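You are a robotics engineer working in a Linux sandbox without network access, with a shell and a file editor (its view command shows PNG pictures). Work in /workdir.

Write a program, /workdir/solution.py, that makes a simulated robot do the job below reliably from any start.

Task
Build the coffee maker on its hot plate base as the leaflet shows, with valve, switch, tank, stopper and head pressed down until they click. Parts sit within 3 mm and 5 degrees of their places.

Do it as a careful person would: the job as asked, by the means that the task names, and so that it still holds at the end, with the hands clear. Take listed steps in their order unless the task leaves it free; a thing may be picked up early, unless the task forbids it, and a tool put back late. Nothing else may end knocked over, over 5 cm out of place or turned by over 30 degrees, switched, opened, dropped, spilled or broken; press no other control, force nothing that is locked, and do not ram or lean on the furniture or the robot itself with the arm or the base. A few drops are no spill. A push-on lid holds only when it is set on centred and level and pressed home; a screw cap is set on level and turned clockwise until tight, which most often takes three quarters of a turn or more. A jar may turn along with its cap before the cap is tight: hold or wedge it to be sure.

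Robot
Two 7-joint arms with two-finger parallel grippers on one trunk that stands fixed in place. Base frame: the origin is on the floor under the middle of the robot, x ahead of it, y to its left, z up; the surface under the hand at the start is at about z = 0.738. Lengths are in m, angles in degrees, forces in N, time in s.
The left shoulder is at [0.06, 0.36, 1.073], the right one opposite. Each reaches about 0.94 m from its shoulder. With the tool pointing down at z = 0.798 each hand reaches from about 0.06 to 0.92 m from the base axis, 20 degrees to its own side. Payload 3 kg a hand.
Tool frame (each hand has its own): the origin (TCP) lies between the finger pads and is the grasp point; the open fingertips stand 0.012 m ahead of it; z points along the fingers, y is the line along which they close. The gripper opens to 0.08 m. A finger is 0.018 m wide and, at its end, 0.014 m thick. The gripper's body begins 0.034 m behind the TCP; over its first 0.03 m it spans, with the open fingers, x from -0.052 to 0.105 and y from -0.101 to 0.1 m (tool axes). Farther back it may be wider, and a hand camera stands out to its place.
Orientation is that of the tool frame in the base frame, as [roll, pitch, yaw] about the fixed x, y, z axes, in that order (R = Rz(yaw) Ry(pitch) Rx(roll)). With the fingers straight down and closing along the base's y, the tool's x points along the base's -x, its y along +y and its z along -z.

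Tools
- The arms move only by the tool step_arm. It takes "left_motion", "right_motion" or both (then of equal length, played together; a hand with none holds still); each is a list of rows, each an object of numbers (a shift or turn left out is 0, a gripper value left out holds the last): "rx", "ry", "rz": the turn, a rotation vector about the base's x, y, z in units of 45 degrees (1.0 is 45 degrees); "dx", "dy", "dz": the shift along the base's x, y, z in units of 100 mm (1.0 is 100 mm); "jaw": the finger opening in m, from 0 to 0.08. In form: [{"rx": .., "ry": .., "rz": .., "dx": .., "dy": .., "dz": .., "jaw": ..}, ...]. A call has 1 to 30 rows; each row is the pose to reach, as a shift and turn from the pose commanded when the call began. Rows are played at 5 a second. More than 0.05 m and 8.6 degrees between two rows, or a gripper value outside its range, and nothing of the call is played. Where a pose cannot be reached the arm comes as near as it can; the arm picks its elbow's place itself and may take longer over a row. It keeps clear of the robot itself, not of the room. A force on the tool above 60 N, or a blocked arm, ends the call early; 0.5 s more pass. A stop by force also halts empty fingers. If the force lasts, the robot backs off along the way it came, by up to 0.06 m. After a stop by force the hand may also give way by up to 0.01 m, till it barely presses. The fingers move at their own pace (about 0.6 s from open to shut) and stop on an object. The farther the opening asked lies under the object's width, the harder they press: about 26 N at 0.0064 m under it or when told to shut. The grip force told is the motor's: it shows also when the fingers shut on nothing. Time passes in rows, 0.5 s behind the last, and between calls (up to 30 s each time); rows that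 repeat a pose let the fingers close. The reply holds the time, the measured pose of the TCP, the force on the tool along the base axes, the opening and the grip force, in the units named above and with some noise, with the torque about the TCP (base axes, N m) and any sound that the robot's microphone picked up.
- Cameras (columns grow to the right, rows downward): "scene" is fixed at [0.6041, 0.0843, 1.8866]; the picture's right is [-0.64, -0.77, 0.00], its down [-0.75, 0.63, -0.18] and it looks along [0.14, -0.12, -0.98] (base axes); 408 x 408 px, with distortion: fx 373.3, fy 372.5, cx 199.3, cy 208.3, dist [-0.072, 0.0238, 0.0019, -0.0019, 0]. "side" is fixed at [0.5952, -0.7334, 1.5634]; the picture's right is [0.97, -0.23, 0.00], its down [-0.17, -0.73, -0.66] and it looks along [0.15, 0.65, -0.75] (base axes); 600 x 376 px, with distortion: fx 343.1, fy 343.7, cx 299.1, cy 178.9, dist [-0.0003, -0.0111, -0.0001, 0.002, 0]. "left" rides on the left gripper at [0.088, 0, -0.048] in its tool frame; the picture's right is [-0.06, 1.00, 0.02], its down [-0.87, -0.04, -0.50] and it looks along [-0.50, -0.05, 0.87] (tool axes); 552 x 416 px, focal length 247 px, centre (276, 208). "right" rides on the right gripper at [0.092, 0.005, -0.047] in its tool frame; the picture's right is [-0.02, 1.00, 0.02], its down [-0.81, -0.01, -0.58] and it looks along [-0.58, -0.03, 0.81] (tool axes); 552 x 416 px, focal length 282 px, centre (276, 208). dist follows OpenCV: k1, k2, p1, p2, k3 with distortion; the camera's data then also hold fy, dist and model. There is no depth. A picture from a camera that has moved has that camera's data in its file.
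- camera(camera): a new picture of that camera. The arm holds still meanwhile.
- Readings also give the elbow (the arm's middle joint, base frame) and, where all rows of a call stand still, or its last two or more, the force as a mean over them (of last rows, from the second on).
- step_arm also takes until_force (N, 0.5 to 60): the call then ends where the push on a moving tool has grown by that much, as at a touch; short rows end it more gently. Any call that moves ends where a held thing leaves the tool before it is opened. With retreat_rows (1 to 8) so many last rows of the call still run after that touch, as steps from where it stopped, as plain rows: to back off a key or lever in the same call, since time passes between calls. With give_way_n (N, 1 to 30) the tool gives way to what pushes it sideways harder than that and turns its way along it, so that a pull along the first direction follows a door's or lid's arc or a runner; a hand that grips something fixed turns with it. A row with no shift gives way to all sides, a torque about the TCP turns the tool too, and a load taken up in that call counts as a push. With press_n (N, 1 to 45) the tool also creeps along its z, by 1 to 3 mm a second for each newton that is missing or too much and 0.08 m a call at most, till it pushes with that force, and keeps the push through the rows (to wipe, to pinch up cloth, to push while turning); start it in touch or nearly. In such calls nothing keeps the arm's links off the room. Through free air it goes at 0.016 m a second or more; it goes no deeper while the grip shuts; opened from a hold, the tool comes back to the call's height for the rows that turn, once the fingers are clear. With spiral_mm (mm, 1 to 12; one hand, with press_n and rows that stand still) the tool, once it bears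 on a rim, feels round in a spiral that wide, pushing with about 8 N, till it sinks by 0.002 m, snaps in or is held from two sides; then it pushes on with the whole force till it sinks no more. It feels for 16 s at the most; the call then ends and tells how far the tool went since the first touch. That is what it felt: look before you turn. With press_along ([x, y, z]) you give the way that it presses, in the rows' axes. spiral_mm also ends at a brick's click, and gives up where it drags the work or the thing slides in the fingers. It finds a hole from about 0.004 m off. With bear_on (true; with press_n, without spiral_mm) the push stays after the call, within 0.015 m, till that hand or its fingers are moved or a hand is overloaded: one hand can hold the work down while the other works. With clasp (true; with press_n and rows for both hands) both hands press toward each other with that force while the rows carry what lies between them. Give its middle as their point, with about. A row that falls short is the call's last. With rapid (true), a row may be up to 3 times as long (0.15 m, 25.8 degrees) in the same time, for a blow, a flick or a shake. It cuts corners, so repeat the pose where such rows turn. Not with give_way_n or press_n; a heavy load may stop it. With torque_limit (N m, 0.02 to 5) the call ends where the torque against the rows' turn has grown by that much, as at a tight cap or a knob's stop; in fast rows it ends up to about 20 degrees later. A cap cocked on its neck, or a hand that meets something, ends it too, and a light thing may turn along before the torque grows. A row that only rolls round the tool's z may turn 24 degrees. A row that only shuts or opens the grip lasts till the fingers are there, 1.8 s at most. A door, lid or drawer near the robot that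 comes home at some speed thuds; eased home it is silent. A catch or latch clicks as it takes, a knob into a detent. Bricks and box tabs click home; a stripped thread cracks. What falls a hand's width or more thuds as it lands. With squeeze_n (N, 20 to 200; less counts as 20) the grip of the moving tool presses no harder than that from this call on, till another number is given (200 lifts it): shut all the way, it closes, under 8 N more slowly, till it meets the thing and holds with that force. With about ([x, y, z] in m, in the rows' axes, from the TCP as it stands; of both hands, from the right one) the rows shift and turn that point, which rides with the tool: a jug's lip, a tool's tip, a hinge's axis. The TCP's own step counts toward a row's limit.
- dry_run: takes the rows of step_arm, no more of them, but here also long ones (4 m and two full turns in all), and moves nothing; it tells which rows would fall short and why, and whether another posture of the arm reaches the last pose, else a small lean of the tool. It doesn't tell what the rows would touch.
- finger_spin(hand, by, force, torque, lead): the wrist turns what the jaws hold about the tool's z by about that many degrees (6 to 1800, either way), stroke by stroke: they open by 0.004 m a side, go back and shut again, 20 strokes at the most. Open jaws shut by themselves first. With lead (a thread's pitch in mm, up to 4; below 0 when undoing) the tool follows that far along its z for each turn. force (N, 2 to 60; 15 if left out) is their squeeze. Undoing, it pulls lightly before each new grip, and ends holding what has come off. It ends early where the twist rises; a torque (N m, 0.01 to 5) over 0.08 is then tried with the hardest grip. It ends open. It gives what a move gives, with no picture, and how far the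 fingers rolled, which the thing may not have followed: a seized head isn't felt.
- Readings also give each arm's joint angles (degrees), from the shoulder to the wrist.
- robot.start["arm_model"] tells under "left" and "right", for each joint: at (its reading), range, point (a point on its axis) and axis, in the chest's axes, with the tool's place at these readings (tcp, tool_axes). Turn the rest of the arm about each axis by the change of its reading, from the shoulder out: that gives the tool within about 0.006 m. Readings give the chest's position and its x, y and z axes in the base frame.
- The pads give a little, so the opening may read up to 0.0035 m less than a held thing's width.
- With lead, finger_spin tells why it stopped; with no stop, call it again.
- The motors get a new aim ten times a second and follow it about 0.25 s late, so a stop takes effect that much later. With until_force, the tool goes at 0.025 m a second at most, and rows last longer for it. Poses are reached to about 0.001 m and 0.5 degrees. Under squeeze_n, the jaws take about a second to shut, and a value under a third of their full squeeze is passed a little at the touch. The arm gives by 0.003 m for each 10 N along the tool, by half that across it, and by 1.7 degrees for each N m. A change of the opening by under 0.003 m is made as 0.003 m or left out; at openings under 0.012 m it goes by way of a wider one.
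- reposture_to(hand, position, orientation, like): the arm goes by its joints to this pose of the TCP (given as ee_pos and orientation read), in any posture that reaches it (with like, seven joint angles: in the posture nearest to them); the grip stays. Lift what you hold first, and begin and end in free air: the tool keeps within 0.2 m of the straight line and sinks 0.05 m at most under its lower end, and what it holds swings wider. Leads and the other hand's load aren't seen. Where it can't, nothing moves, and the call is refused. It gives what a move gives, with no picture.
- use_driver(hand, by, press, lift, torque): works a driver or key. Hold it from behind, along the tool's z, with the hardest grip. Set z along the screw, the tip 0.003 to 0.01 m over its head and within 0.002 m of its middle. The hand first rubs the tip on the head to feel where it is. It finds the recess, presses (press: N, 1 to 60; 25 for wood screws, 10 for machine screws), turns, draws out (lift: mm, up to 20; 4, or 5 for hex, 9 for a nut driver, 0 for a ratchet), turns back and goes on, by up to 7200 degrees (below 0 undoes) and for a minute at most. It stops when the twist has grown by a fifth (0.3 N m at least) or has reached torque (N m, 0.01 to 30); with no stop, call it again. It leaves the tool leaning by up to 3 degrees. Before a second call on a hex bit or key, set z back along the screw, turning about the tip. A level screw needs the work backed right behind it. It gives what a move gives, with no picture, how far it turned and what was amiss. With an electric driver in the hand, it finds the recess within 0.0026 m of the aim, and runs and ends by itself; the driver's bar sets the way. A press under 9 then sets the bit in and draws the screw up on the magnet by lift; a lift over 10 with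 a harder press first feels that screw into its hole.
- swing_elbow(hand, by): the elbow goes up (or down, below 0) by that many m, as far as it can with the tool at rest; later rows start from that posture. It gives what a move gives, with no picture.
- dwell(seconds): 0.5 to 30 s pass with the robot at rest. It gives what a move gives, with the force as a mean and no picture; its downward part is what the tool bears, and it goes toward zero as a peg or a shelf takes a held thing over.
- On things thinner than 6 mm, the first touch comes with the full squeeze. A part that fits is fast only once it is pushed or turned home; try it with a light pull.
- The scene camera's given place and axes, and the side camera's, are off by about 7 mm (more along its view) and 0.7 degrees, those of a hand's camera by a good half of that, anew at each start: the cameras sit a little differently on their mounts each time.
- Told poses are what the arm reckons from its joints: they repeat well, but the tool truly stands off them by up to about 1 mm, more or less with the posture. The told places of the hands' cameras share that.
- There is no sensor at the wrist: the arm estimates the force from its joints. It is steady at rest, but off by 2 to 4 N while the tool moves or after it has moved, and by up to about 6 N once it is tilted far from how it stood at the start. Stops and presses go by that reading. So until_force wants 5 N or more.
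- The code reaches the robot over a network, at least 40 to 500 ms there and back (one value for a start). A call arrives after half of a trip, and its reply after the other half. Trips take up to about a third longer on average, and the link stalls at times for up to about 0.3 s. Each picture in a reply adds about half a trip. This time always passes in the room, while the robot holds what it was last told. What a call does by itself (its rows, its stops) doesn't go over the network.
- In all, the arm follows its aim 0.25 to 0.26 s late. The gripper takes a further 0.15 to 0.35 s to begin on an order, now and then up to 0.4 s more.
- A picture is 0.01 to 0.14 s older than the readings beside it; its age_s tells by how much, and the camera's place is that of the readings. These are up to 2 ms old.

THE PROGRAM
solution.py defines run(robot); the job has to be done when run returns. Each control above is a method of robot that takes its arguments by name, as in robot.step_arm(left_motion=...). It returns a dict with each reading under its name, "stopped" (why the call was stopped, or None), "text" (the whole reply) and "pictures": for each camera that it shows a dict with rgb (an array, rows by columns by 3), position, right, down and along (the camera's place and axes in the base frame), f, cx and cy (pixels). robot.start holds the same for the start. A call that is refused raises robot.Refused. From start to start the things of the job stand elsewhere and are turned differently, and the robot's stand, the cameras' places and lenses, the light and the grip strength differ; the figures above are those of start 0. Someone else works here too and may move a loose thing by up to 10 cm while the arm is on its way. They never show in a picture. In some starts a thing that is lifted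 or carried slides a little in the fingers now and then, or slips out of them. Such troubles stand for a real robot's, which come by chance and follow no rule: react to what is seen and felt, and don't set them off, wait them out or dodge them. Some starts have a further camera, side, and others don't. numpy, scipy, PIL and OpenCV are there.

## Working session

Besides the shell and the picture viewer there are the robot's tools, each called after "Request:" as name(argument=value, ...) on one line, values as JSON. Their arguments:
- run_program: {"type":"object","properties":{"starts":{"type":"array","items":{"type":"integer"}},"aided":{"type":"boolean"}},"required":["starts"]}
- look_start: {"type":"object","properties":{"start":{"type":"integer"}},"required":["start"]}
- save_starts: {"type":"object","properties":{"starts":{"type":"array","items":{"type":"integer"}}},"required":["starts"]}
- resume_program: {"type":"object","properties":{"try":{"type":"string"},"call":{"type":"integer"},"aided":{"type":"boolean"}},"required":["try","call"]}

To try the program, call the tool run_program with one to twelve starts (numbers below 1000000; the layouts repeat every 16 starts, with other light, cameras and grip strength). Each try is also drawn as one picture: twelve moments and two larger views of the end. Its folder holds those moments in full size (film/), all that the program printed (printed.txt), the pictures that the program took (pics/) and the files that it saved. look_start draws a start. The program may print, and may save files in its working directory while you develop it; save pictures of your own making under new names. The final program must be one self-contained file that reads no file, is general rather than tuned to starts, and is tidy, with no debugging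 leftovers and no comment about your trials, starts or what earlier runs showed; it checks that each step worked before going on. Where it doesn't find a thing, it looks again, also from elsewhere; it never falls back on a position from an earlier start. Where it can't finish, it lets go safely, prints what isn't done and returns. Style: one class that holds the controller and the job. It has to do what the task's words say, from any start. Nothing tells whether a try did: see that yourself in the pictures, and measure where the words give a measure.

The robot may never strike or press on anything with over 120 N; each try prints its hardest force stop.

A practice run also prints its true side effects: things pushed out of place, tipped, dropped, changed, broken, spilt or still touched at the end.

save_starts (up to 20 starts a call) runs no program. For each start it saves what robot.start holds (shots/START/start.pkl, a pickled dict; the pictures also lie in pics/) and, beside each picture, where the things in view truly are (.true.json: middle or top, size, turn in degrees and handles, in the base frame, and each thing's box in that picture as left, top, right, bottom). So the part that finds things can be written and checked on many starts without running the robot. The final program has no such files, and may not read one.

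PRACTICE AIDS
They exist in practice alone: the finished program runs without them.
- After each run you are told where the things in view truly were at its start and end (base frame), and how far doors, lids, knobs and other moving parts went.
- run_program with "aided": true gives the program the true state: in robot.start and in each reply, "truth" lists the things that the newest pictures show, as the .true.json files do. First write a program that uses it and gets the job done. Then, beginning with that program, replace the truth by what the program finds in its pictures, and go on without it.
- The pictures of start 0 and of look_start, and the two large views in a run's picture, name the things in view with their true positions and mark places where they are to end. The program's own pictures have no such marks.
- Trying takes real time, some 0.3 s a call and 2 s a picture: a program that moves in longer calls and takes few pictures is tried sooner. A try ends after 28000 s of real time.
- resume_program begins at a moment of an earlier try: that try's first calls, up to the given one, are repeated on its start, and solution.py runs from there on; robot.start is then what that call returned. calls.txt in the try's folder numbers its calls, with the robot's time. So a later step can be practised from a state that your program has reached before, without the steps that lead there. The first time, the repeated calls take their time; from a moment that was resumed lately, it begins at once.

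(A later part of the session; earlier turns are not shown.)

Request:
run_program(starts=[258,259,260,261,262,263,264,265,266,267,268,269])

```text
start 258: the program ran to its end; ended at 1028 s after 472 calls; force stops 0; side effects: none; picture: runs/082_start258/film.png
truly, at the start (base frame, m): hot plate base middle [0.697, 0.011, 0.752], turned -54.0 degrees; riser tube middle [0.884, -0.006, 0.832], turned -92.0 degrees; steel jug middle [0.891, -0.137, 0.777], turned -79.0 degrees; filter cone middle [0.843, -0.333, 0.76], turned -124.0 degrees; mesh filter middle [0.688, -0.413, 0.758], turned -117.0 degrees; spray arm middle [0.6, -0.225, 0.74], turned -98.0 degrees; top cover middle [0.665, 0.365, 0.746], turned -96.0 degrees; inlet valve middle [0.635, 0.19, 0.752], turned -92.0 degrees; rocker switch middle [0.787, -0.193, 0.747], turned -109.0 degrees; water tank middle [0.81, 0.18, 0.808], turned -85.0 degrees; jug stopper middle [0.699, -0.283, 0.744], turned -83.0 degrees; brew head middle [0.826, 0.364, 0.755], turned -91.0 degrees
truly, at the end (base frame, m): hot plate base middle [0.697, 0.012, 0.752], turned -54.0 degrees; riser tube middle [0.658, 0.064, 0.846], turned 7.0 degrees; steel jug middle [0.729, -0.034, 0.812], turned -54.0 degrees; filter cone middle [0.719, -0.018, 0.904], turned -152.0 degrees; mesh filter middle [0.718, -0.017, 0.906], turned -53.0 degrees; spray arm middle [0.689, 0.021, 0.939], turned -54.0 degrees; top cover middle [0.695, 0.013, 0.956], turned -54.0 degrees; inlet valve middle [0.631, 0.044, 0.766], turned -55.0 degrees; rocker switch middle [0.701, -0.084, 0.764], turned -54.0 degrees; water tank middle [0.658, 0.064, 0.839], turned -54.0 degrees; jug stopper middle [0.718, -0.019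, 0.86], turned -46.0 degrees; brew head middle [0.696, 0.013, 0.928], turned -54.0 degrees
cone: stopped in row 10 (right hand): the held thing left the tool; the commanded pose is now the measured one
cone: the cone slipped out
The coffee maker is built.

start 259: the program ran to its end; ended at 861 s after 495 calls; force stops 0; side effects: none; picture: runs/082_start259/film.png
truly, at the start (base frame, m): hot plate base middle [0.691, -0.07, 0.757], turned -103.0 degrees; riser tube middle [0.87, -0.08, 0.838], turned -97.0 degrees; steel jug middle [0.743, -0.284, 0.783], turned -98.0 degrees; filter cone middle [0.763, -0.432, 0.765], turned -103.0 degrees; mesh filter middle [0.605, -0.449, 0.763], turned -113.0 degrees; spray arm middle [0.556, -0.296, 0.745], turned -95.0 degrees; top cover middle [0.703, 0.303, 0.751], turned -107.0 degrees; inlet valve middle [0.64, 0.139, 0.757], turned -97.0 degrees; rocker switch middle [0.681, -0.232, 0.752], turned -130.0 degrees; water tank middle [0.795, 0.138, 0.813], turned -110.0 degrees; jug stopper middle [0.655, -0.312, 0.749], turned -117.0 degrees; brew head middle [0.932, 0.293, 0.76], turned -59.0 degrees
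truly, at the end (base frame, m): hot plate base middle [0.691, -0.069, 0.757], turned -103.0 degrees; riser tube middle [0.706, -0.006, 0.852], turned -123.0 degrees; steel jug middle [0.679, -0.125, 0.817], turned -103.0 degrees; filter cone middle [0.683, -0.106, 0.91], turned -86.0 degrees; mesh filter middle [0.683, -0.106, 0.912], turned -103.0 degrees; top cover middle [0.691, -0.068, 0.963], turned -103.0 degrees; inlet valve middle [0.673, 0.002, 0.771], turned -110.0 degrees; rocker switch middle [0.621, -0.136, 0.769], turned -103.0 degrees; water tank middle [0.706, -0.006, 0.845], turned -103.0 degrees; jug stopper middle [0.684, -0.106, 0.865], turned -130.0 degrees; brew head middle [0.692, -0.067, 0.934], turned -103.0 degrees
The coffee maker is built.

start 260: the program ran to its end; ended at 763 s after 431 calls; force stops 0; side effects: none; picture: runs/082_start260/film.png
truly, at the start (base frame, m): hot plate base middle [0.728, 0.038, 0.768], turned -78.0 degrees; riser tube middle [0.895, 0.034, 0.847], turned -91.0 degrees; steel jug middle [0.791, -0.192, 0.793], turned -88.0 degrees; filter cone middle [0.777, -0.382, 0.776], turned -71.0 degrees; mesh filter middle [0.613, -0.316, 0.774], turned -79.0 degrees; spray arm middle [0.61, -0.121, 0.756], turned -92.0 degrees; top cover middle [0.731, 0.392, 0.761], turned -94.0 degrees; inlet valve middle [0.642, 0.227, 0.767], turned -91.0 degrees; rocker switch middle [0.728, -0.136, 0.762], turned -53.0 degrees; water tank middle [0.805, 0.243, 0.823], turned -63.0 degrees; jug stopper middle [0.691, -0.219, 0.76], turned -88.0 degrees; brew head middle [0.91, 0.407, 0.771], turned -104.0 degrees
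truly, at the end (base frame, m): hot plate base middle [0.728, 0.037, 0.768], turned -78.0 degrees; riser tube middle [0.714, 0.1, 0.861], turned -153.0 degrees; steel jug middle [0.739, -0.018, 0.827], turned -79.0 degrees; filter cone middle [0.736, 0.001, 0.919], turned -28.0 degrees; mesh filter middle [0.736, 0.001, 0.921], turned -78.0 degrees; spray arm middle [0.726, 0.048, 0.955], turned -77.0 degrees; top cover middle [0.728, 0.039, 0.972], turned -78.0 degrees; inlet valve middle [0.681, 0.093, 0.781], turned -78.0 degrees; rocker switch middle [0.693, -0.052, 0.779], turned -78.0 degrees; water tank middle [0.714, 0.1, 0.855], turned -78.0 degrees; jug stopper middle [0.735, 0.0, 0.875], turned -152.0 degrees; brew head middle [0.728, 0.039, 0.943], turned -78.0 degrees
The coffee maker is built.

start 261: the program ran to its end; ended at 1010 s after 499 calls; force stops 0; side effects: none; picture: runs/082_start261/film.png
truly, at the start (base frame, m): hot plate base middle [0.71, 0.087, 0.754], turned -105.0 degrees; riser tube middle [0.862, 0.109, 0.838], turned -85.0 degrees; steel jug middle [0.857, -0.061, 0.78], turned -90.0 degrees; filter cone middle [0.825, -0.278, 0.762], turned -62.0 degrees; mesh filter middle [0.702, -0.329, 0.76], turned -111.0 degrees; spray arm middle [0.602, -0.144, 0.741], turned -88.0 degrees; top cover middle [0.603, 0.486, 0.747], turned -69.0 degrees; inlet valve middle [0.59, 0.274, 0.753], turned -85.0 degrees; rocker switch middle [0.684, -0.048, 0.748], turned -48.0 degrees; water tank middle [0.771, 0.312, 0.812], turned -98.0 degrees; jug stopper middle [0.73, -0.154, 0.745], turned -95.0 degrees; brew head middle [0.82, 0.477, 0.757], turned -84.0 degrees
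truly, at the end (base frame, m): hot plate base middle [0.709, 0.087, 0.754], turned -105.0 degrees; riser tube middle [0.726, 0.153, 0.852], turned -40.0 degrees; steel jug middle [0.694, 0.029, 0.816], turned -104.0 degrees; filter cone middle [0.699, 0.05, 0.913], turned -44.0 degrees; mesh filter middle [0.7, 0.05, 0.915], turned -105.0 degrees; spray arm middle [0.712, 0.099, 0.951], turned -105.0 degrees; top cover middle [0.71, 0.089, 0.969], turned -105.0 degrees; inlet valve middle [0.692, 0.162, 0.768], turned -99.0 degrees; rocker switch middle [0.634, 0.02, 0.765], turned -104.0 degrees; water tank middle [0.726, 0.153, 0.845], turned -105.0 degrees; jug stopper middle [0.699, 0.049, 0.867], turned -20.0 degrees; brew head middle [0.71, 0.089, 0.939], turned -105.0 degrees
switch: the switch is not where it was
The coffee maker is built.

start 262: the program ran to its end; ended at 734 s after 405 calls; force stops 0; side effects: none; picture: runs/082_start262/film.png
truly, at the start (base frame, m): hot plate base middle [0.682, 0.006, 0.758], turned -96.0 degrees; riser tube middle [0.867, 0.001, 0.841], turned -91.0 degrees; steel jug middle [0.638, -0.368, 0.784], turned 73.0 degrees; filter cone middle [0.827, -0.184, 0.767], turned -84.0 degrees; mesh filter middle [0.767, -0.367, 0.765], turned -88.0 degrees; spray arm middle [0.599, -0.208, 0.746], turned -98.0 degrees; top cover middle [0.695, 0.386, 0.752], turned -80.0 degrees; inlet valve middle [0.615, 0.194, 0.758], turned -91.0 degrees; rocker switch middle [0.699, -0.159, 0.753], turned -127.0 degrees; water tank middle [0.761, 0.169, 0.816], turned -86.0 degrees; jug stopper middle [0.711, -0.242, 0.75], turned -119.0 degrees; brew head middle [0.903, 0.38, 0.762], turned -88.0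 degrees
truly, at the end (base frame, m): hot plate base middle [0.681, 0.006, 0.758], turned -95.0 degrees; riser tube middle [0.688, 0.073, 0.856], turned -128.0 degrees; steel jug middle [0.677, -0.054, 0.82], turned -97.0 degrees; filter cone middle [0.677, -0.033, 0.916], turned -165.0 degrees; mesh filter middle [0.677, -0.032, 0.918], turned -95.0 degrees; spray arm middle [0.682, 0.018, 0.953], turned -96.0 degrees; top cover middle [0.682, 0.008, 0.97], turned -95.0 degrees; inlet valve middle [0.653, 0.076, 0.772], turned -66.0 degrees; rocker switch middle [0.619, -0.071, 0.77], turned -95.0 degrees; water tank middle [0.688, 0.073, 0.849], turned -95.0 degrees; jug stopper middle [0.679, -0.034, 0.87], turned -35.0 degrees; brew head middle [0.682, 0.008, 0.941], turned -95.0 degrees
The coffee maker is built.

start 263: the program ran to its end; ended at 1437 s after 910 calls; force stops 0; side effects: none; picture: runs/082_start263/film.png
truly, at the start (base frame, m): hot plate base middle [0.72, 0.078, 0.752], turned -95.0 degrees; riser tube middle [0.865, 0.077, 0.835], turned -87.0 degrees; steel jug middle [0.812, -0.32, 0.778], turned 169.0 degrees; filter cone middle [0.646, -0.327, 0.761], turned -74.0 degrees; mesh filter middle [0.854, -0.143, 0.759], turned -53.0 degrees; spray arm middle [0.615, -0.134, 0.74], turned -111.0 degrees; top cover middle [0.627, 0.435, 0.746], turned -61.0 degrees; inlet valve middle [0.599, 0.251, 0.752], turned -87.0 degrees; rocker switch middle [0.582, 0.008, 0.747], turned -76.0 degrees; water tank middle [0.724, 0.257, 0.81], turned -89.0 degrees; jug stopper middle [0.728, -0.187, 0.744], turned -94.0 degrees; brew head middle [0.819, 0.474, 0.756], turned -88.0 degrees
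truly, at the end (base frame, m): hot plate base middle [0.719, 0.078, 0.752], turned -95.0 degrees; riser tube middle [0.725, 0.144, 0.849], turned -48.0 degrees; steel jug middle [0.713, 0.021, 0.814], turned -95.0 degrees; filter cone middle [0.715, 0.04, 0.908], turned 171.0 degrees; mesh filter middle [0.717, 0.04, 0.91], turned -91.0 degrees; top cover middle [0.719, 0.08, 0.963], turned -95.0 degrees; rocker switch middle [0.657, 0.001, 0.764], turned -95.0 degrees; water tank middle [0.725, 0.144, 0.842], turned -95.0 degrees; jug stopper middle [0.714, 0.04, 0.863], turned -55.0 degrees; brew head middle [0.719, 0.079, 0.933], turned -95.0 degrees
arm: it does not slip in
arm: it does not slip in
arm: it does not slip in
The coffee maker is built.

start 264: the program ran to its end; ended at 769 s after 401 calls; force stops 0; side effects: none; picture: runs/082_start264/film.png
truly, at the start (base frame, m): hot plate base middle [0.7, 0.089, 0.764], turned -89.0 degrees; riser tube middle [0.862, 0.118, 0.849], turned -85.0 degrees; steel jug middle [0.795, -0.136, 0.791], turned -102.0 degrees; filter cone middle [0.904, -0.251, 0.773], turned -122.0 degrees; mesh filter middle [0.686, -0.323, 0.771], turned -65.0 degrees; spray arm middle [0.607, -0.131, 0.752], turned -93.0 degrees; top cover middle [0.589, 0.45, 0.757], turned -87.0 degrees; inlet valve middle [0.592, 0.285, 0.764], turned -85.0 degrees; rocker switch middle [0.702, -0.095, 0.758], turned -70.0 degrees; water tank middle [0.81, 0.279, 0.823], turned -103.0 degrees; jug stopper middle [0.706, -0.174, 0.756], turned -63.0 degrees; brew head middle [0.799, 0.479, 0.768], turned -109.0 degrees
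truly, at the end (base frame, m): hot plate base middle [0.7, 0.089, 0.764], turned -89.0 degrees; riser tube middle [0.698, 0.157, 0.864], turned -144.0 degrees; steel jug middle [0.7, 0.029, 0.828], turned -89.0 degrees; filter cone middle [0.701, 0.049, 0.925], turned -137.0 degrees; mesh filter middle [0.7, 0.049, 0.927], turned -89.0 degrees; spray arm middle [0.699, 0.101, 0.963], turned -89.0 degrees; top cover middle [0.699, 0.09, 0.981], turned -89.0 degrees; inlet valve middle [0.663, 0.156, 0.779], turned -84.0 degrees; rocker switch middle [0.645, 0.003, 0.776], turned -89.0 degrees; water tank middle [0.698, 0.157, 0.857], turned -89.0 degrees; jug stopper middle [0.7, 0.049, 0.878], turned 43.0 degrees; brew head middle [0.699, 0.09, 0.951], turned -89.0 degrees
The coffee maker is built.

start 265: the program ran to its end; ended at 963 s after 437 calls; force stops 1, the hardest at 60 N; side effects: none; picture: runs/082_start265/film.png
truly, at the start (base frame, m): hot plate base middle [0.652, 0.119, 0.756], turned -75.0 degrees; riser tube middle [0.859, 0.14, 0.837], turned -82.0 degrees; steel jug middle [0.789, -0.099, 0.781], turned -67.0 degrees; filter cone middle [0.782, -0.248, 0.764], turned -48.0 degrees; mesh filter middle [0.667, -0.274, 0.762], turned -68.0 degrees; spray arm middle [0.609, -0.122, 0.744], turned -83.0 degrees; top cover middle [0.597, 0.47, 0.749], turned -92.0 degrees; inlet valve middle [0.579, 0.291, 0.755], turned -82.0 degrees; rocker switch middle [0.731, 0.005, 0.75], turned -83.0 degrees; water tank middle [0.689, 0.293, 0.812], turned -95.0 degrees; jug stopper middle [0.711, -0.16, 0.747], turned -85.0 degrees; brew head middle [0.832, 0.498, 0.759], turned -84.0 degrees
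truly, at the end (base frame, m): hot plate base middle [0.652, 0.119, 0.756], turned -75.0 degrees; riser tube middle [0.635, 0.182, 0.851], turned -156.0 degrees; steel jug middle [0.667, 0.064, 0.816], turned -73.0 degrees; filter cone middle [0.662, 0.083, 0.91], turned -2.0 degrees; mesh filter middle [0.662, 0.083, 0.912], turned -75.0 degrees; spray arm middle [0.649, 0.13, 0.946], turned -75.0 degrees; top cover middle [0.652, 0.12, 0.964], turned -75.0 degrees; inlet valve middle [0.602, 0.173, 0.77], turned -97.0 degrees; rocker switch middle [0.621, 0.026, 0.767], turned -75.0 degrees; water tank middle [0.635, 0.182, 0.845], turned -75.0 degrees; jug stopper middle [0.661, 0.083, 0.865], turned 142.0 degrees; brew head middle [0.652, 0.12, 0.935], turned -75.0 degrees
switch: stopped in row 8 (left hand): the held thing left the tool; the commanded pose is now the measured one
switch: the switch slipped out
The coffee maker is built.

start 266: the program ran to its end; ended at 676 s after 387 calls; force stops 0; side effects: none; picture: runs/082_start266/film.png
truly, at the start (base frame, m): hot plate base middle [0.651, 0.054, 0.755], turned -90.0 degrees; riser tube middle [0.857, 0.046, 0.839], turned -89.0 degrees; steel jug middle [0.776, -0.159, 0.782], turned -79.0 degrees; filter cone middle [0.761, -0.333, 0.764], turned -75.0 degrees; mesh filter middle [0.619, -0.365, 0.762], turned -122.0 degrees; spray arm middle [0.578, -0.161, 0.743], turned -96.0 degrees; top cover middle [0.638, 0.444, 0.748], turned -92.0 degrees; inlet valve middle [0.599, 0.231, 0.755], turned -89.0 degrees; rocker switch middle [0.625, -0.11, 0.749], turned -105.0 degrees; water tank middle [0.746, 0.216, 0.813], turned -84.0 degrees; jug stopper middle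 [0.672, -0.2, 0.747], turned -72.0 degrees; brew head middle [0.806, 0.463, 0.759], turned -90.0 degrees; leaflet middle [0.96, -0.297, 0.865], turned -88.0 degrees
truly, at the end (base frame, m): hot plate base middle [0.651, 0.054, 0.755], turned -90.0 degrees; riser tube middle [0.651, 0.121, 0.854], turned -152.0 degrees; steel jug middle [0.651, -0.005, 0.818], turned -90.0 degrees; filter cone middle [0.652, 0.014, 0.914], turned -46.0 degrees; mesh filter middle [0.652, 0.014, 0.916], turned -90.0 degrees; spray arm middle [0.651, 0.065, 0.952], turned -90.0 degrees; top cover middle [0.652, 0.054, 0.969], turned -90.0 degrees; inlet valve middle [0.616, 0.121, 0.77], turned -74.0 degrees; rocker switch middle [0.596, -0.031, 0.767], turned -90.0 degrees; water tank middle [0.651, 0.121, 0.847], turned -90.0 degrees; jug stopper middle [0.651, 0.015, 0.868], turned 19.0 degrees; brew head middle [0.651, 0.055, 0.94], turned -90.0 degrees
The coffee maker is built.

start 267: the program ran to its end; ended at 779 s after 414 calls; force stops 0; side effects: none; picture: runs/082_start267/film.png
truly, at the start (base frame, m): hot plate base middle [0.742, 0.036, 0.762], turned -80.0 degrees; riser tube middle [0.871, 0.014, 0.847], turned -92.0 degrees; steel jug middle [0.808, -0.172, 0.789], turned -113.0 degrees; filter cone middle [0.588, -0.397, 0.771], turned -115.0 degrees; mesh filter middle [0.772, -0.354, 0.769], turned -109.0 degrees; spray arm middle [0.588, -0.121, 0.75], turned -89.0 degrees; top cover middle [0.664, 0.398, 0.755], turned -86.0 degrees; inlet valve middle [0.623, 0.213, 0.762], turned -92.0 degrees; rocker switch middle [0.717, -0.109, 0.756], turned -79.0 degrees; water tank middle [0.734, 0.223, 0.821], turned -106.0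 degrees; jug stopper middle [0.677, -0.192, 0.753], turned -78.0 degrees; brew head middle [0.888, 0.368, 0.766], turned -73.0 degrees; leaflet middle [1.042, -0.195, 0.866], turned -113.0 degrees
truly, at the end (base frame, m): hot plate base middle [0.742, 0.035, 0.762], turned -80.0 degrees; riser tube middle [0.73, 0.103, 0.862], turned -172.0 degrees; steel jug middle [0.753, -0.024, 0.826], turned -81.0 degrees; filter cone middle [0.749, -0.003, 0.924], turned 151.0 degrees; mesh filter middle [0.749, -0.004, 0.926], turned -80.0 degrees; spray arm middle [0.74, 0.046, 0.962], turned -80.0 degrees; top cover middle [0.741, 0.036, 0.98], turned -80.0 degrees; inlet valve middle [0.695, 0.097, 0.777], turned -37.0 degrees; rocker switch middle [0.701, -0.059, 0.774], turned -80.0 degrees; water tank middle [0.73, 0.103, 0.855], turned -80.0 degrees; jug stopper middle [0.75, -0.004, 0.877], turned -99.0 degrees; brew head middle [0.742, 0.037, 0.95], turned -80.0 degrees
The coffee maker is built.

start 268: the program ran to its end; ended at 845 s after 470 calls; force stops 1, the hardest at 60 N; side effects: none; picture: runs/082_start268/film.png
truly, at the start (base frame, m): hot plate base middle [0.748, 0.018, 0.752], turned -102.0 degrees; riser tube middle [0.88, 0.04, 0.838], turned -89.0 degrees; steel jug middle [0.811, -0.203, 0.779], turned -94.0 degrees; filter cone middle [0.783, -0.335, 0.761], turned -95.0 degrees; mesh filter middle [0.644, -0.38, 0.759], turned -66.0 degrees; spray arm middle [0.594, -0.218, 0.74], turned -83.0 degrees; top cover middle [0.722, 0.46, 0.745], turned -87.0 degrees; inlet valve middle [0.624, 0.228, 0.752], turned -90.0 degrees; rocker switch middle [0.605, 0.009, 0.746], turned -89.0 degrees; water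 tank middle [0.81, 0.179, 0.812], turned -96.0 degrees; jug stopper middle [0.667, -0.251, 0.744], turned -82.0 degrees; brew head middle [0.909, 0.38, 0.756], turned -97.0 degrees
truly, at the end (base frame, m): hot plate base middle [0.747, 0.018, 0.752], turned -103.0 degrees; riser tube middle [0.762, 0.086, 0.853], turned -59.0 degrees; steel jug middle [0.735, -0.04, 0.816], turned -103.0 degrees; filter cone middle [0.739, -0.02, 0.915], turned -46.0 degrees; mesh filter middle [0.739, -0.02, 0.917], turned -103.0 degrees; top cover middle [0.748, 0.02, 0.971], turned -103.0 degrees; inlet valve middle [0.728, 0.094, 0.767], turned 63.0 degrees; rocker switch middle [0.673, -0.053, 0.764], turned -102.0 degrees; water tank middle [0.763, 0.086, 0.846], turned -103.0 degrees; jug stopper middle [0.739, -0.02, 0.867], turned 25.0 degrees; brew head middle [0.748, 0.02, 0.941], turned -103.0 degrees
valve: it did not go in
The coffee maker is built.

start 269: the program ran to its end; ended at 900 s after 471 calls; force stops 1, the hardest at 60 N; side effects: none; picture: runs/082_start269/film.png
truly, at the start (base frame, m): hot plate base middle [0.698, 0.102, 0.756], turned -103.0 degrees; riser tube middle [0.849, 0.106, 0.838], turned -84.0 degrees; steel jug middle [0.821, -0.3, 0.782], turned -9.0 degrees; filter cone middle [0.767, -0.114, 0.764], turned -70.0 degrees; mesh filter middle [0.632, -0.321, 0.762], turned -108.0 degrees; spray arm middle [0.59, -0.127, 0.744], turned -85.0 degrees; top cover middle [0.599, 0.434, 0.749], turned -81.0 degrees; inlet valve middle [0.576, 0.269, 0.756], turned -84.0 degrees; rocker switch middle [0.643, -0.086, 0.75], turned -87.0 degrees; water tank middle [0.752, 0.26, 0.813], turned -98.0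 degrees; jug stopper middle [0.663, -0.153, 0.748], turned -72.0 degrees; brew head middle [0.768, 0.478, 0.759], turned -76.0 degrees
truly, at the end (base frame, m): hot plate base middle [0.698, 0.102, 0.756], turned -103.0 degrees; riser tube middle [0.712, 0.166, 0.852], turned -37.0 degrees; steel jug middle [0.685, 0.046, 0.817], turned -102.0 degrees; filter cone middle [0.69, 0.064, 0.911], turned -127.0 degrees; mesh filter middle [0.69, 0.064, 0.913], turned -102.0 degrees; spray arm middle [0.7, 0.113, 0.948], turned -103.0 degrees; top cover middle [0.698, 0.104, 0.965], turned -103.0 degrees; inlet valve middle [0.679, 0.174, 0.77], turned 83.0 degrees; rocker switch middle [0.627, 0.034, 0.768], turned -102.0 degrees; water tank middle [0.712, 0.166, 0.845], turned -103.0 degrees; jug stopper middle [0.689, 0.065, 0.866], turned -10.0 degrees; brew head middle [0.698, 0.103, 0.936], turned -103.0 degrees
mesh: it did not go in
The coffee maker is built.
```

```bash
cd /workdir && md5sum solution.py && cp solution.py good_bbc62315.py && cp -r src src_bak11 && tail -3 ends.txt && cat chk.py && ls runs | tail -15
```

```text
bbc623153bb468ac5ac96aaa86c3fe8a  solution.py
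255: 738 -38 760 -68;714 23 855;758 -91 820 -69;752 -73 913;752 -73 915 -68;734 -28 950 -68;737 -37 967 -68;nan nan nan;718 -133 771 -68;714 23 848 -68;751 -73 869;737 -36 938 -68
256: 696 -19 758 -118;727 38 852;670 -68 818 -119;679 -52 910;679 -52 912 -118;702 -9 946 -118;697 -18 963 -118;nan nan nan;611 -65 769 -119;727 38 845 -118;679 -52 866;697 -18 935 -118
257: 701 149 760 -69;677 211 856;722 95 821 -70;715 114 916;715 113 918 -69;697 160 953 -69;701 150 970 -69;nan nan nan;679 53 772 -68;677 211 850 -69;715 113 871;700 150 941 -69
# chk.py [starts] : offsets of the reported true end places (ends.txt, mm) from the seats on the base
from off import *
from scipy.optimize import least_squares
N='base tube jug cone mesh arm cover valve switch tank stopper head'.split();j=mk()
j.poses={'base':np.eye(4)}
for m in PARTS: j.poses[m]=j.seat(m)
C=np.array([j.apply(j.poses[n],j.models[n].centre) for n in N]);C-=C[0]
for l in open('ends.txt'):
    s,r=l.split(':')
    if sys.argv[1:] and s not in sys.argv[1:]: continue
    R=[[float(x) for x in p.split()] for p in r.split(';')];P=np.array([p[:3] for p in R]);yaw=R[0][3]
    loc=j.apply(j.turn(z=-yaw),P-P[0]);k=np.nansum(loc*C)/np.nansum(C*C+0*loc);e=np.nan_to_num(loc-k*C);d=np.linalg.norm(e,axis=1)
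    turn=max(abs((p[3]-yaw+180)%360-180) if n not in TWOFOLD else abs((p[3]-yaw+90)%180-90) for n,p in zip(N,R) if len(p)>3)
    print(s,'size %.3f'%k,'worst',*['%s %.1f'%(N[i],d[i]) for i in np.argsort(-d)[:3]],'| height %.1f'%abs(e[:,2]).max(),'| turn %.0f'%turn)
079_start249
080_start249
081_start253
082_start258
082_start259
082_start260
082_start261
082_start262
082_start263
082_start264
082_start265
082_start266
082_start267
082_start268
082_start269
```

```bash
cd /workdir && export OMP_NUM_THREADS=1 && cat >> ends.txt <<'E'
258: 697 12 752 -54;658 64 846;729 -34 812 -54;719 -18 904;718 -17 906 -53;689 21 939 -54;695 13 956 -54;631 44 766;701 -84 764 -54;658 64 839 -54;718 -19 860;696 13 928 -54
259: 691 -69 757 -103;706 -6 852;679 -125 817 -103;683 -106 910;683 -106 912 -103;nan nan nan;691 -68 963 -103;673 2 771;621 -136 769 -103;706 -6 845 -103;684 -106 865;692 -67 934 -103
260: 728 37 768 -78;714 100 861;739 -18 827 -79;736 1 919;736 1 921 -78;726 48 955 -77;728 39 972 -78;681 93 781;693 -52 779 -78;714 100 855 -78;735 0 875;728 39 943 -78
261: 709 87 754 -105;726 153 852;694 29 816 -104;699 50 913;700 50 915 -105;712 99 951 -105;710 89 969 -105;692 162 768;634 20 765 -104;726 153 845 -105;699 49 867;710 89 939 -105
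262: 681 6 758 -95;688 73 856;677 -54 820 -97;677 -33 916;677 -32 918 -95;682 18 953 -96;682 8 970 -95;653 76 772;619 -71 770 -95;688 73 849 -95;679 -34 870;682 8 941 -95
263: 719 78 752 -95;725 144 849;713 21 814 -95;715 40 908;717 40 910 -91;nan nan nan;719 80 963 -95;nan nan nan;657 1 764 -95;725 144 842 -95;714 40 863;719 79 933 -95
264: 700 89 764 -89;698 157 864;700 29 828 -89;701 49 925;700 49 927 -89;699 101 963 -89;699 90 981 -89;663 156 779;645 3 776 -89;698 157 857 -89;700 49 878;699 90 951 -89
265: 652 119 756 -75;635 182 851;667 64 816 -73;662 83 910;662 83 912 -75;649 130 946 -75;652 120 964 -75;602 173 770;621 26 767 -75;635 182 845 -75;661 83 865;652 120 935 -75
266: 651 54 755 -90;651 121 854;651 -5 818 -90;652 14 914;652 14 916 -90;651 65 952 -90;652 54 969 -90;616 121 770;596 -31 767 -90;651 121 847 -90;651 15 868;651 55 940 -90
267: 742 35 762 -80;730 103 862;753 -24 826 -81;749 -3 924;749 -4 926 -80;740 46 962 -80;741 36 980 -80;695 97 777;701 -59 774 -80;730 103 855 -80;750 -4 877;742 37 950 -80
268: 747 18 752 -103;762 86 853;735 -40 816 -103;739 -20 915;739 -20 917 -103;nan nan nan;748 20 971 -103;728 94 767;673 -53 764 -102;763 86 846 -103;739 -20 867;748 20 941 -103
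269: 698 102 756 -103;712 166 852;685 46 817 -102;690 64 911;690 64 913 -102;700 113 948 -103;698 104 965 -103;679 174 770;627 34 768 -102;712 166 845 -103;689 65 866;698 103 936 -103
E
python3 chk.py $(seq 258 269); ls runs/082_start263; cat runs/082_start263/printed.txt; tail -30 runs/082_start263/calls.txt
```

```text
258 size 0.955 worst mesh 1.8 arm 1.5 cover 1.4 | height 1.1 | turn 1
259 size 0.962 worst stopper 1.8 head 1.3 switch 1.1 | height 1.0 | turn 0
260 size 0.951 worst valve 1.2 stopper 1.1 head 1.0 | height 0.7 | turn 1
261 size 1.002 worst mesh 1.6 head 1.2 cover 1.2 | height 0.7 | turn 1
262 size 0.993 worst stopper 1.8 jug 1.8 switch 1.6 | height 0.6 | turn 2
263 size 0.983 worst stopper 1.7 jug 1.5 mesh 1.5 | height 0.7 | turn 4
264 size 1.014 worst jug 1.2 stopper 1.1 cover 1.0 | height 0.8 | turn 0
265 size 0.969 worst stopper 1.4 mesh 0.8 cone 0.8 | height 0.7 | turn 2
266 size 1.002 worst cover 1.6 switch 1.3 cone 1.2 | height 0.7 | turn 0
267 size 1.019 worst cone 1.5 stopper 1.2 head 0.9 | height 0.4 | turn 1
268 size 1.024 worst jug 2.0 stopper 1.8 cone 1.7 | height 0.9 | turn 1
269 size 0.976 worst switch 1.0 cover 0.9 cone 0.9 | height 0.8 | turn 1
calls.txt
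film
film.png
pics
printed.txt
solution.py
arm: it does not slip in
arm: it does not slip in
arm: it does not slip in
The coffee maker is built.
881 1386.2 s step_arm
882 1388.2 s step_arm
883 1389.4 s step_arm
884 1391.6 s step_arm
885 1391.7 s camera
886 1398.2 s step_arm
887 1398.3 s camera
888 1401.5 s step_arm
889 1401.6 s camera
890 1404.5 s step_arm
891 1404.6 s camera
892 1406.9 s step_arm
893 1408.0 s step_arm
894 1409.2 s step_arm
895 1411.4 s step_arm
896 1412.6 s step_arm
897 1414.0 s step_arm
898 1416.1 s step_arm
899 1418.0 s step_arm
900 1418.0 s camera
901 1421.1 s step_arm
902 1421.2 s camera
903 1424.9 s step_arm
904 1425.7 s reposture_to
905 1428.8 s step_arm
906 1428.9 s camera
907 1431.4 s step_arm
908 1431.5 s camera
909 1436.1 s step_arm
910 1436.9 s reposture_to
```

```bash
cd /workdir && ls runs/082_start263/film runs/082_start263/*.png; cat dev/probe2.py; wc -l src/*.py
```

```text
runs/082_start263/film.png

runs/082_start263/film:
00_0s.png
01_41s.png
02_112s.png
03_180s.png
04_254s.png
05_357s.png
06_496s.png
07_683s.png
08_887s.png
09_1093s.png
10_1277s.png
11_1437s.png
def run(robot):
    s = robot.start
    print({k: v for k, v in s.items() if k in ('heard', 'stopped') or k.startswith('left') and k.endswith(('ee_pos', 'orientation', 'width'))})
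    for t in robot.camera(camera='left').get('truth', []):
        if t['name'] in ('spray arm', 'riser tube', 'brew head', 'mesh filter'): print(t)
   114 src/a2_consts.py
   138 src/a_shapes.py
   344 src/b_vision.py
   174 src/c_search.py
   476 src/d_motion.py
   601 src/e_job.py
    16 src/survey0.py
  1863 total
```

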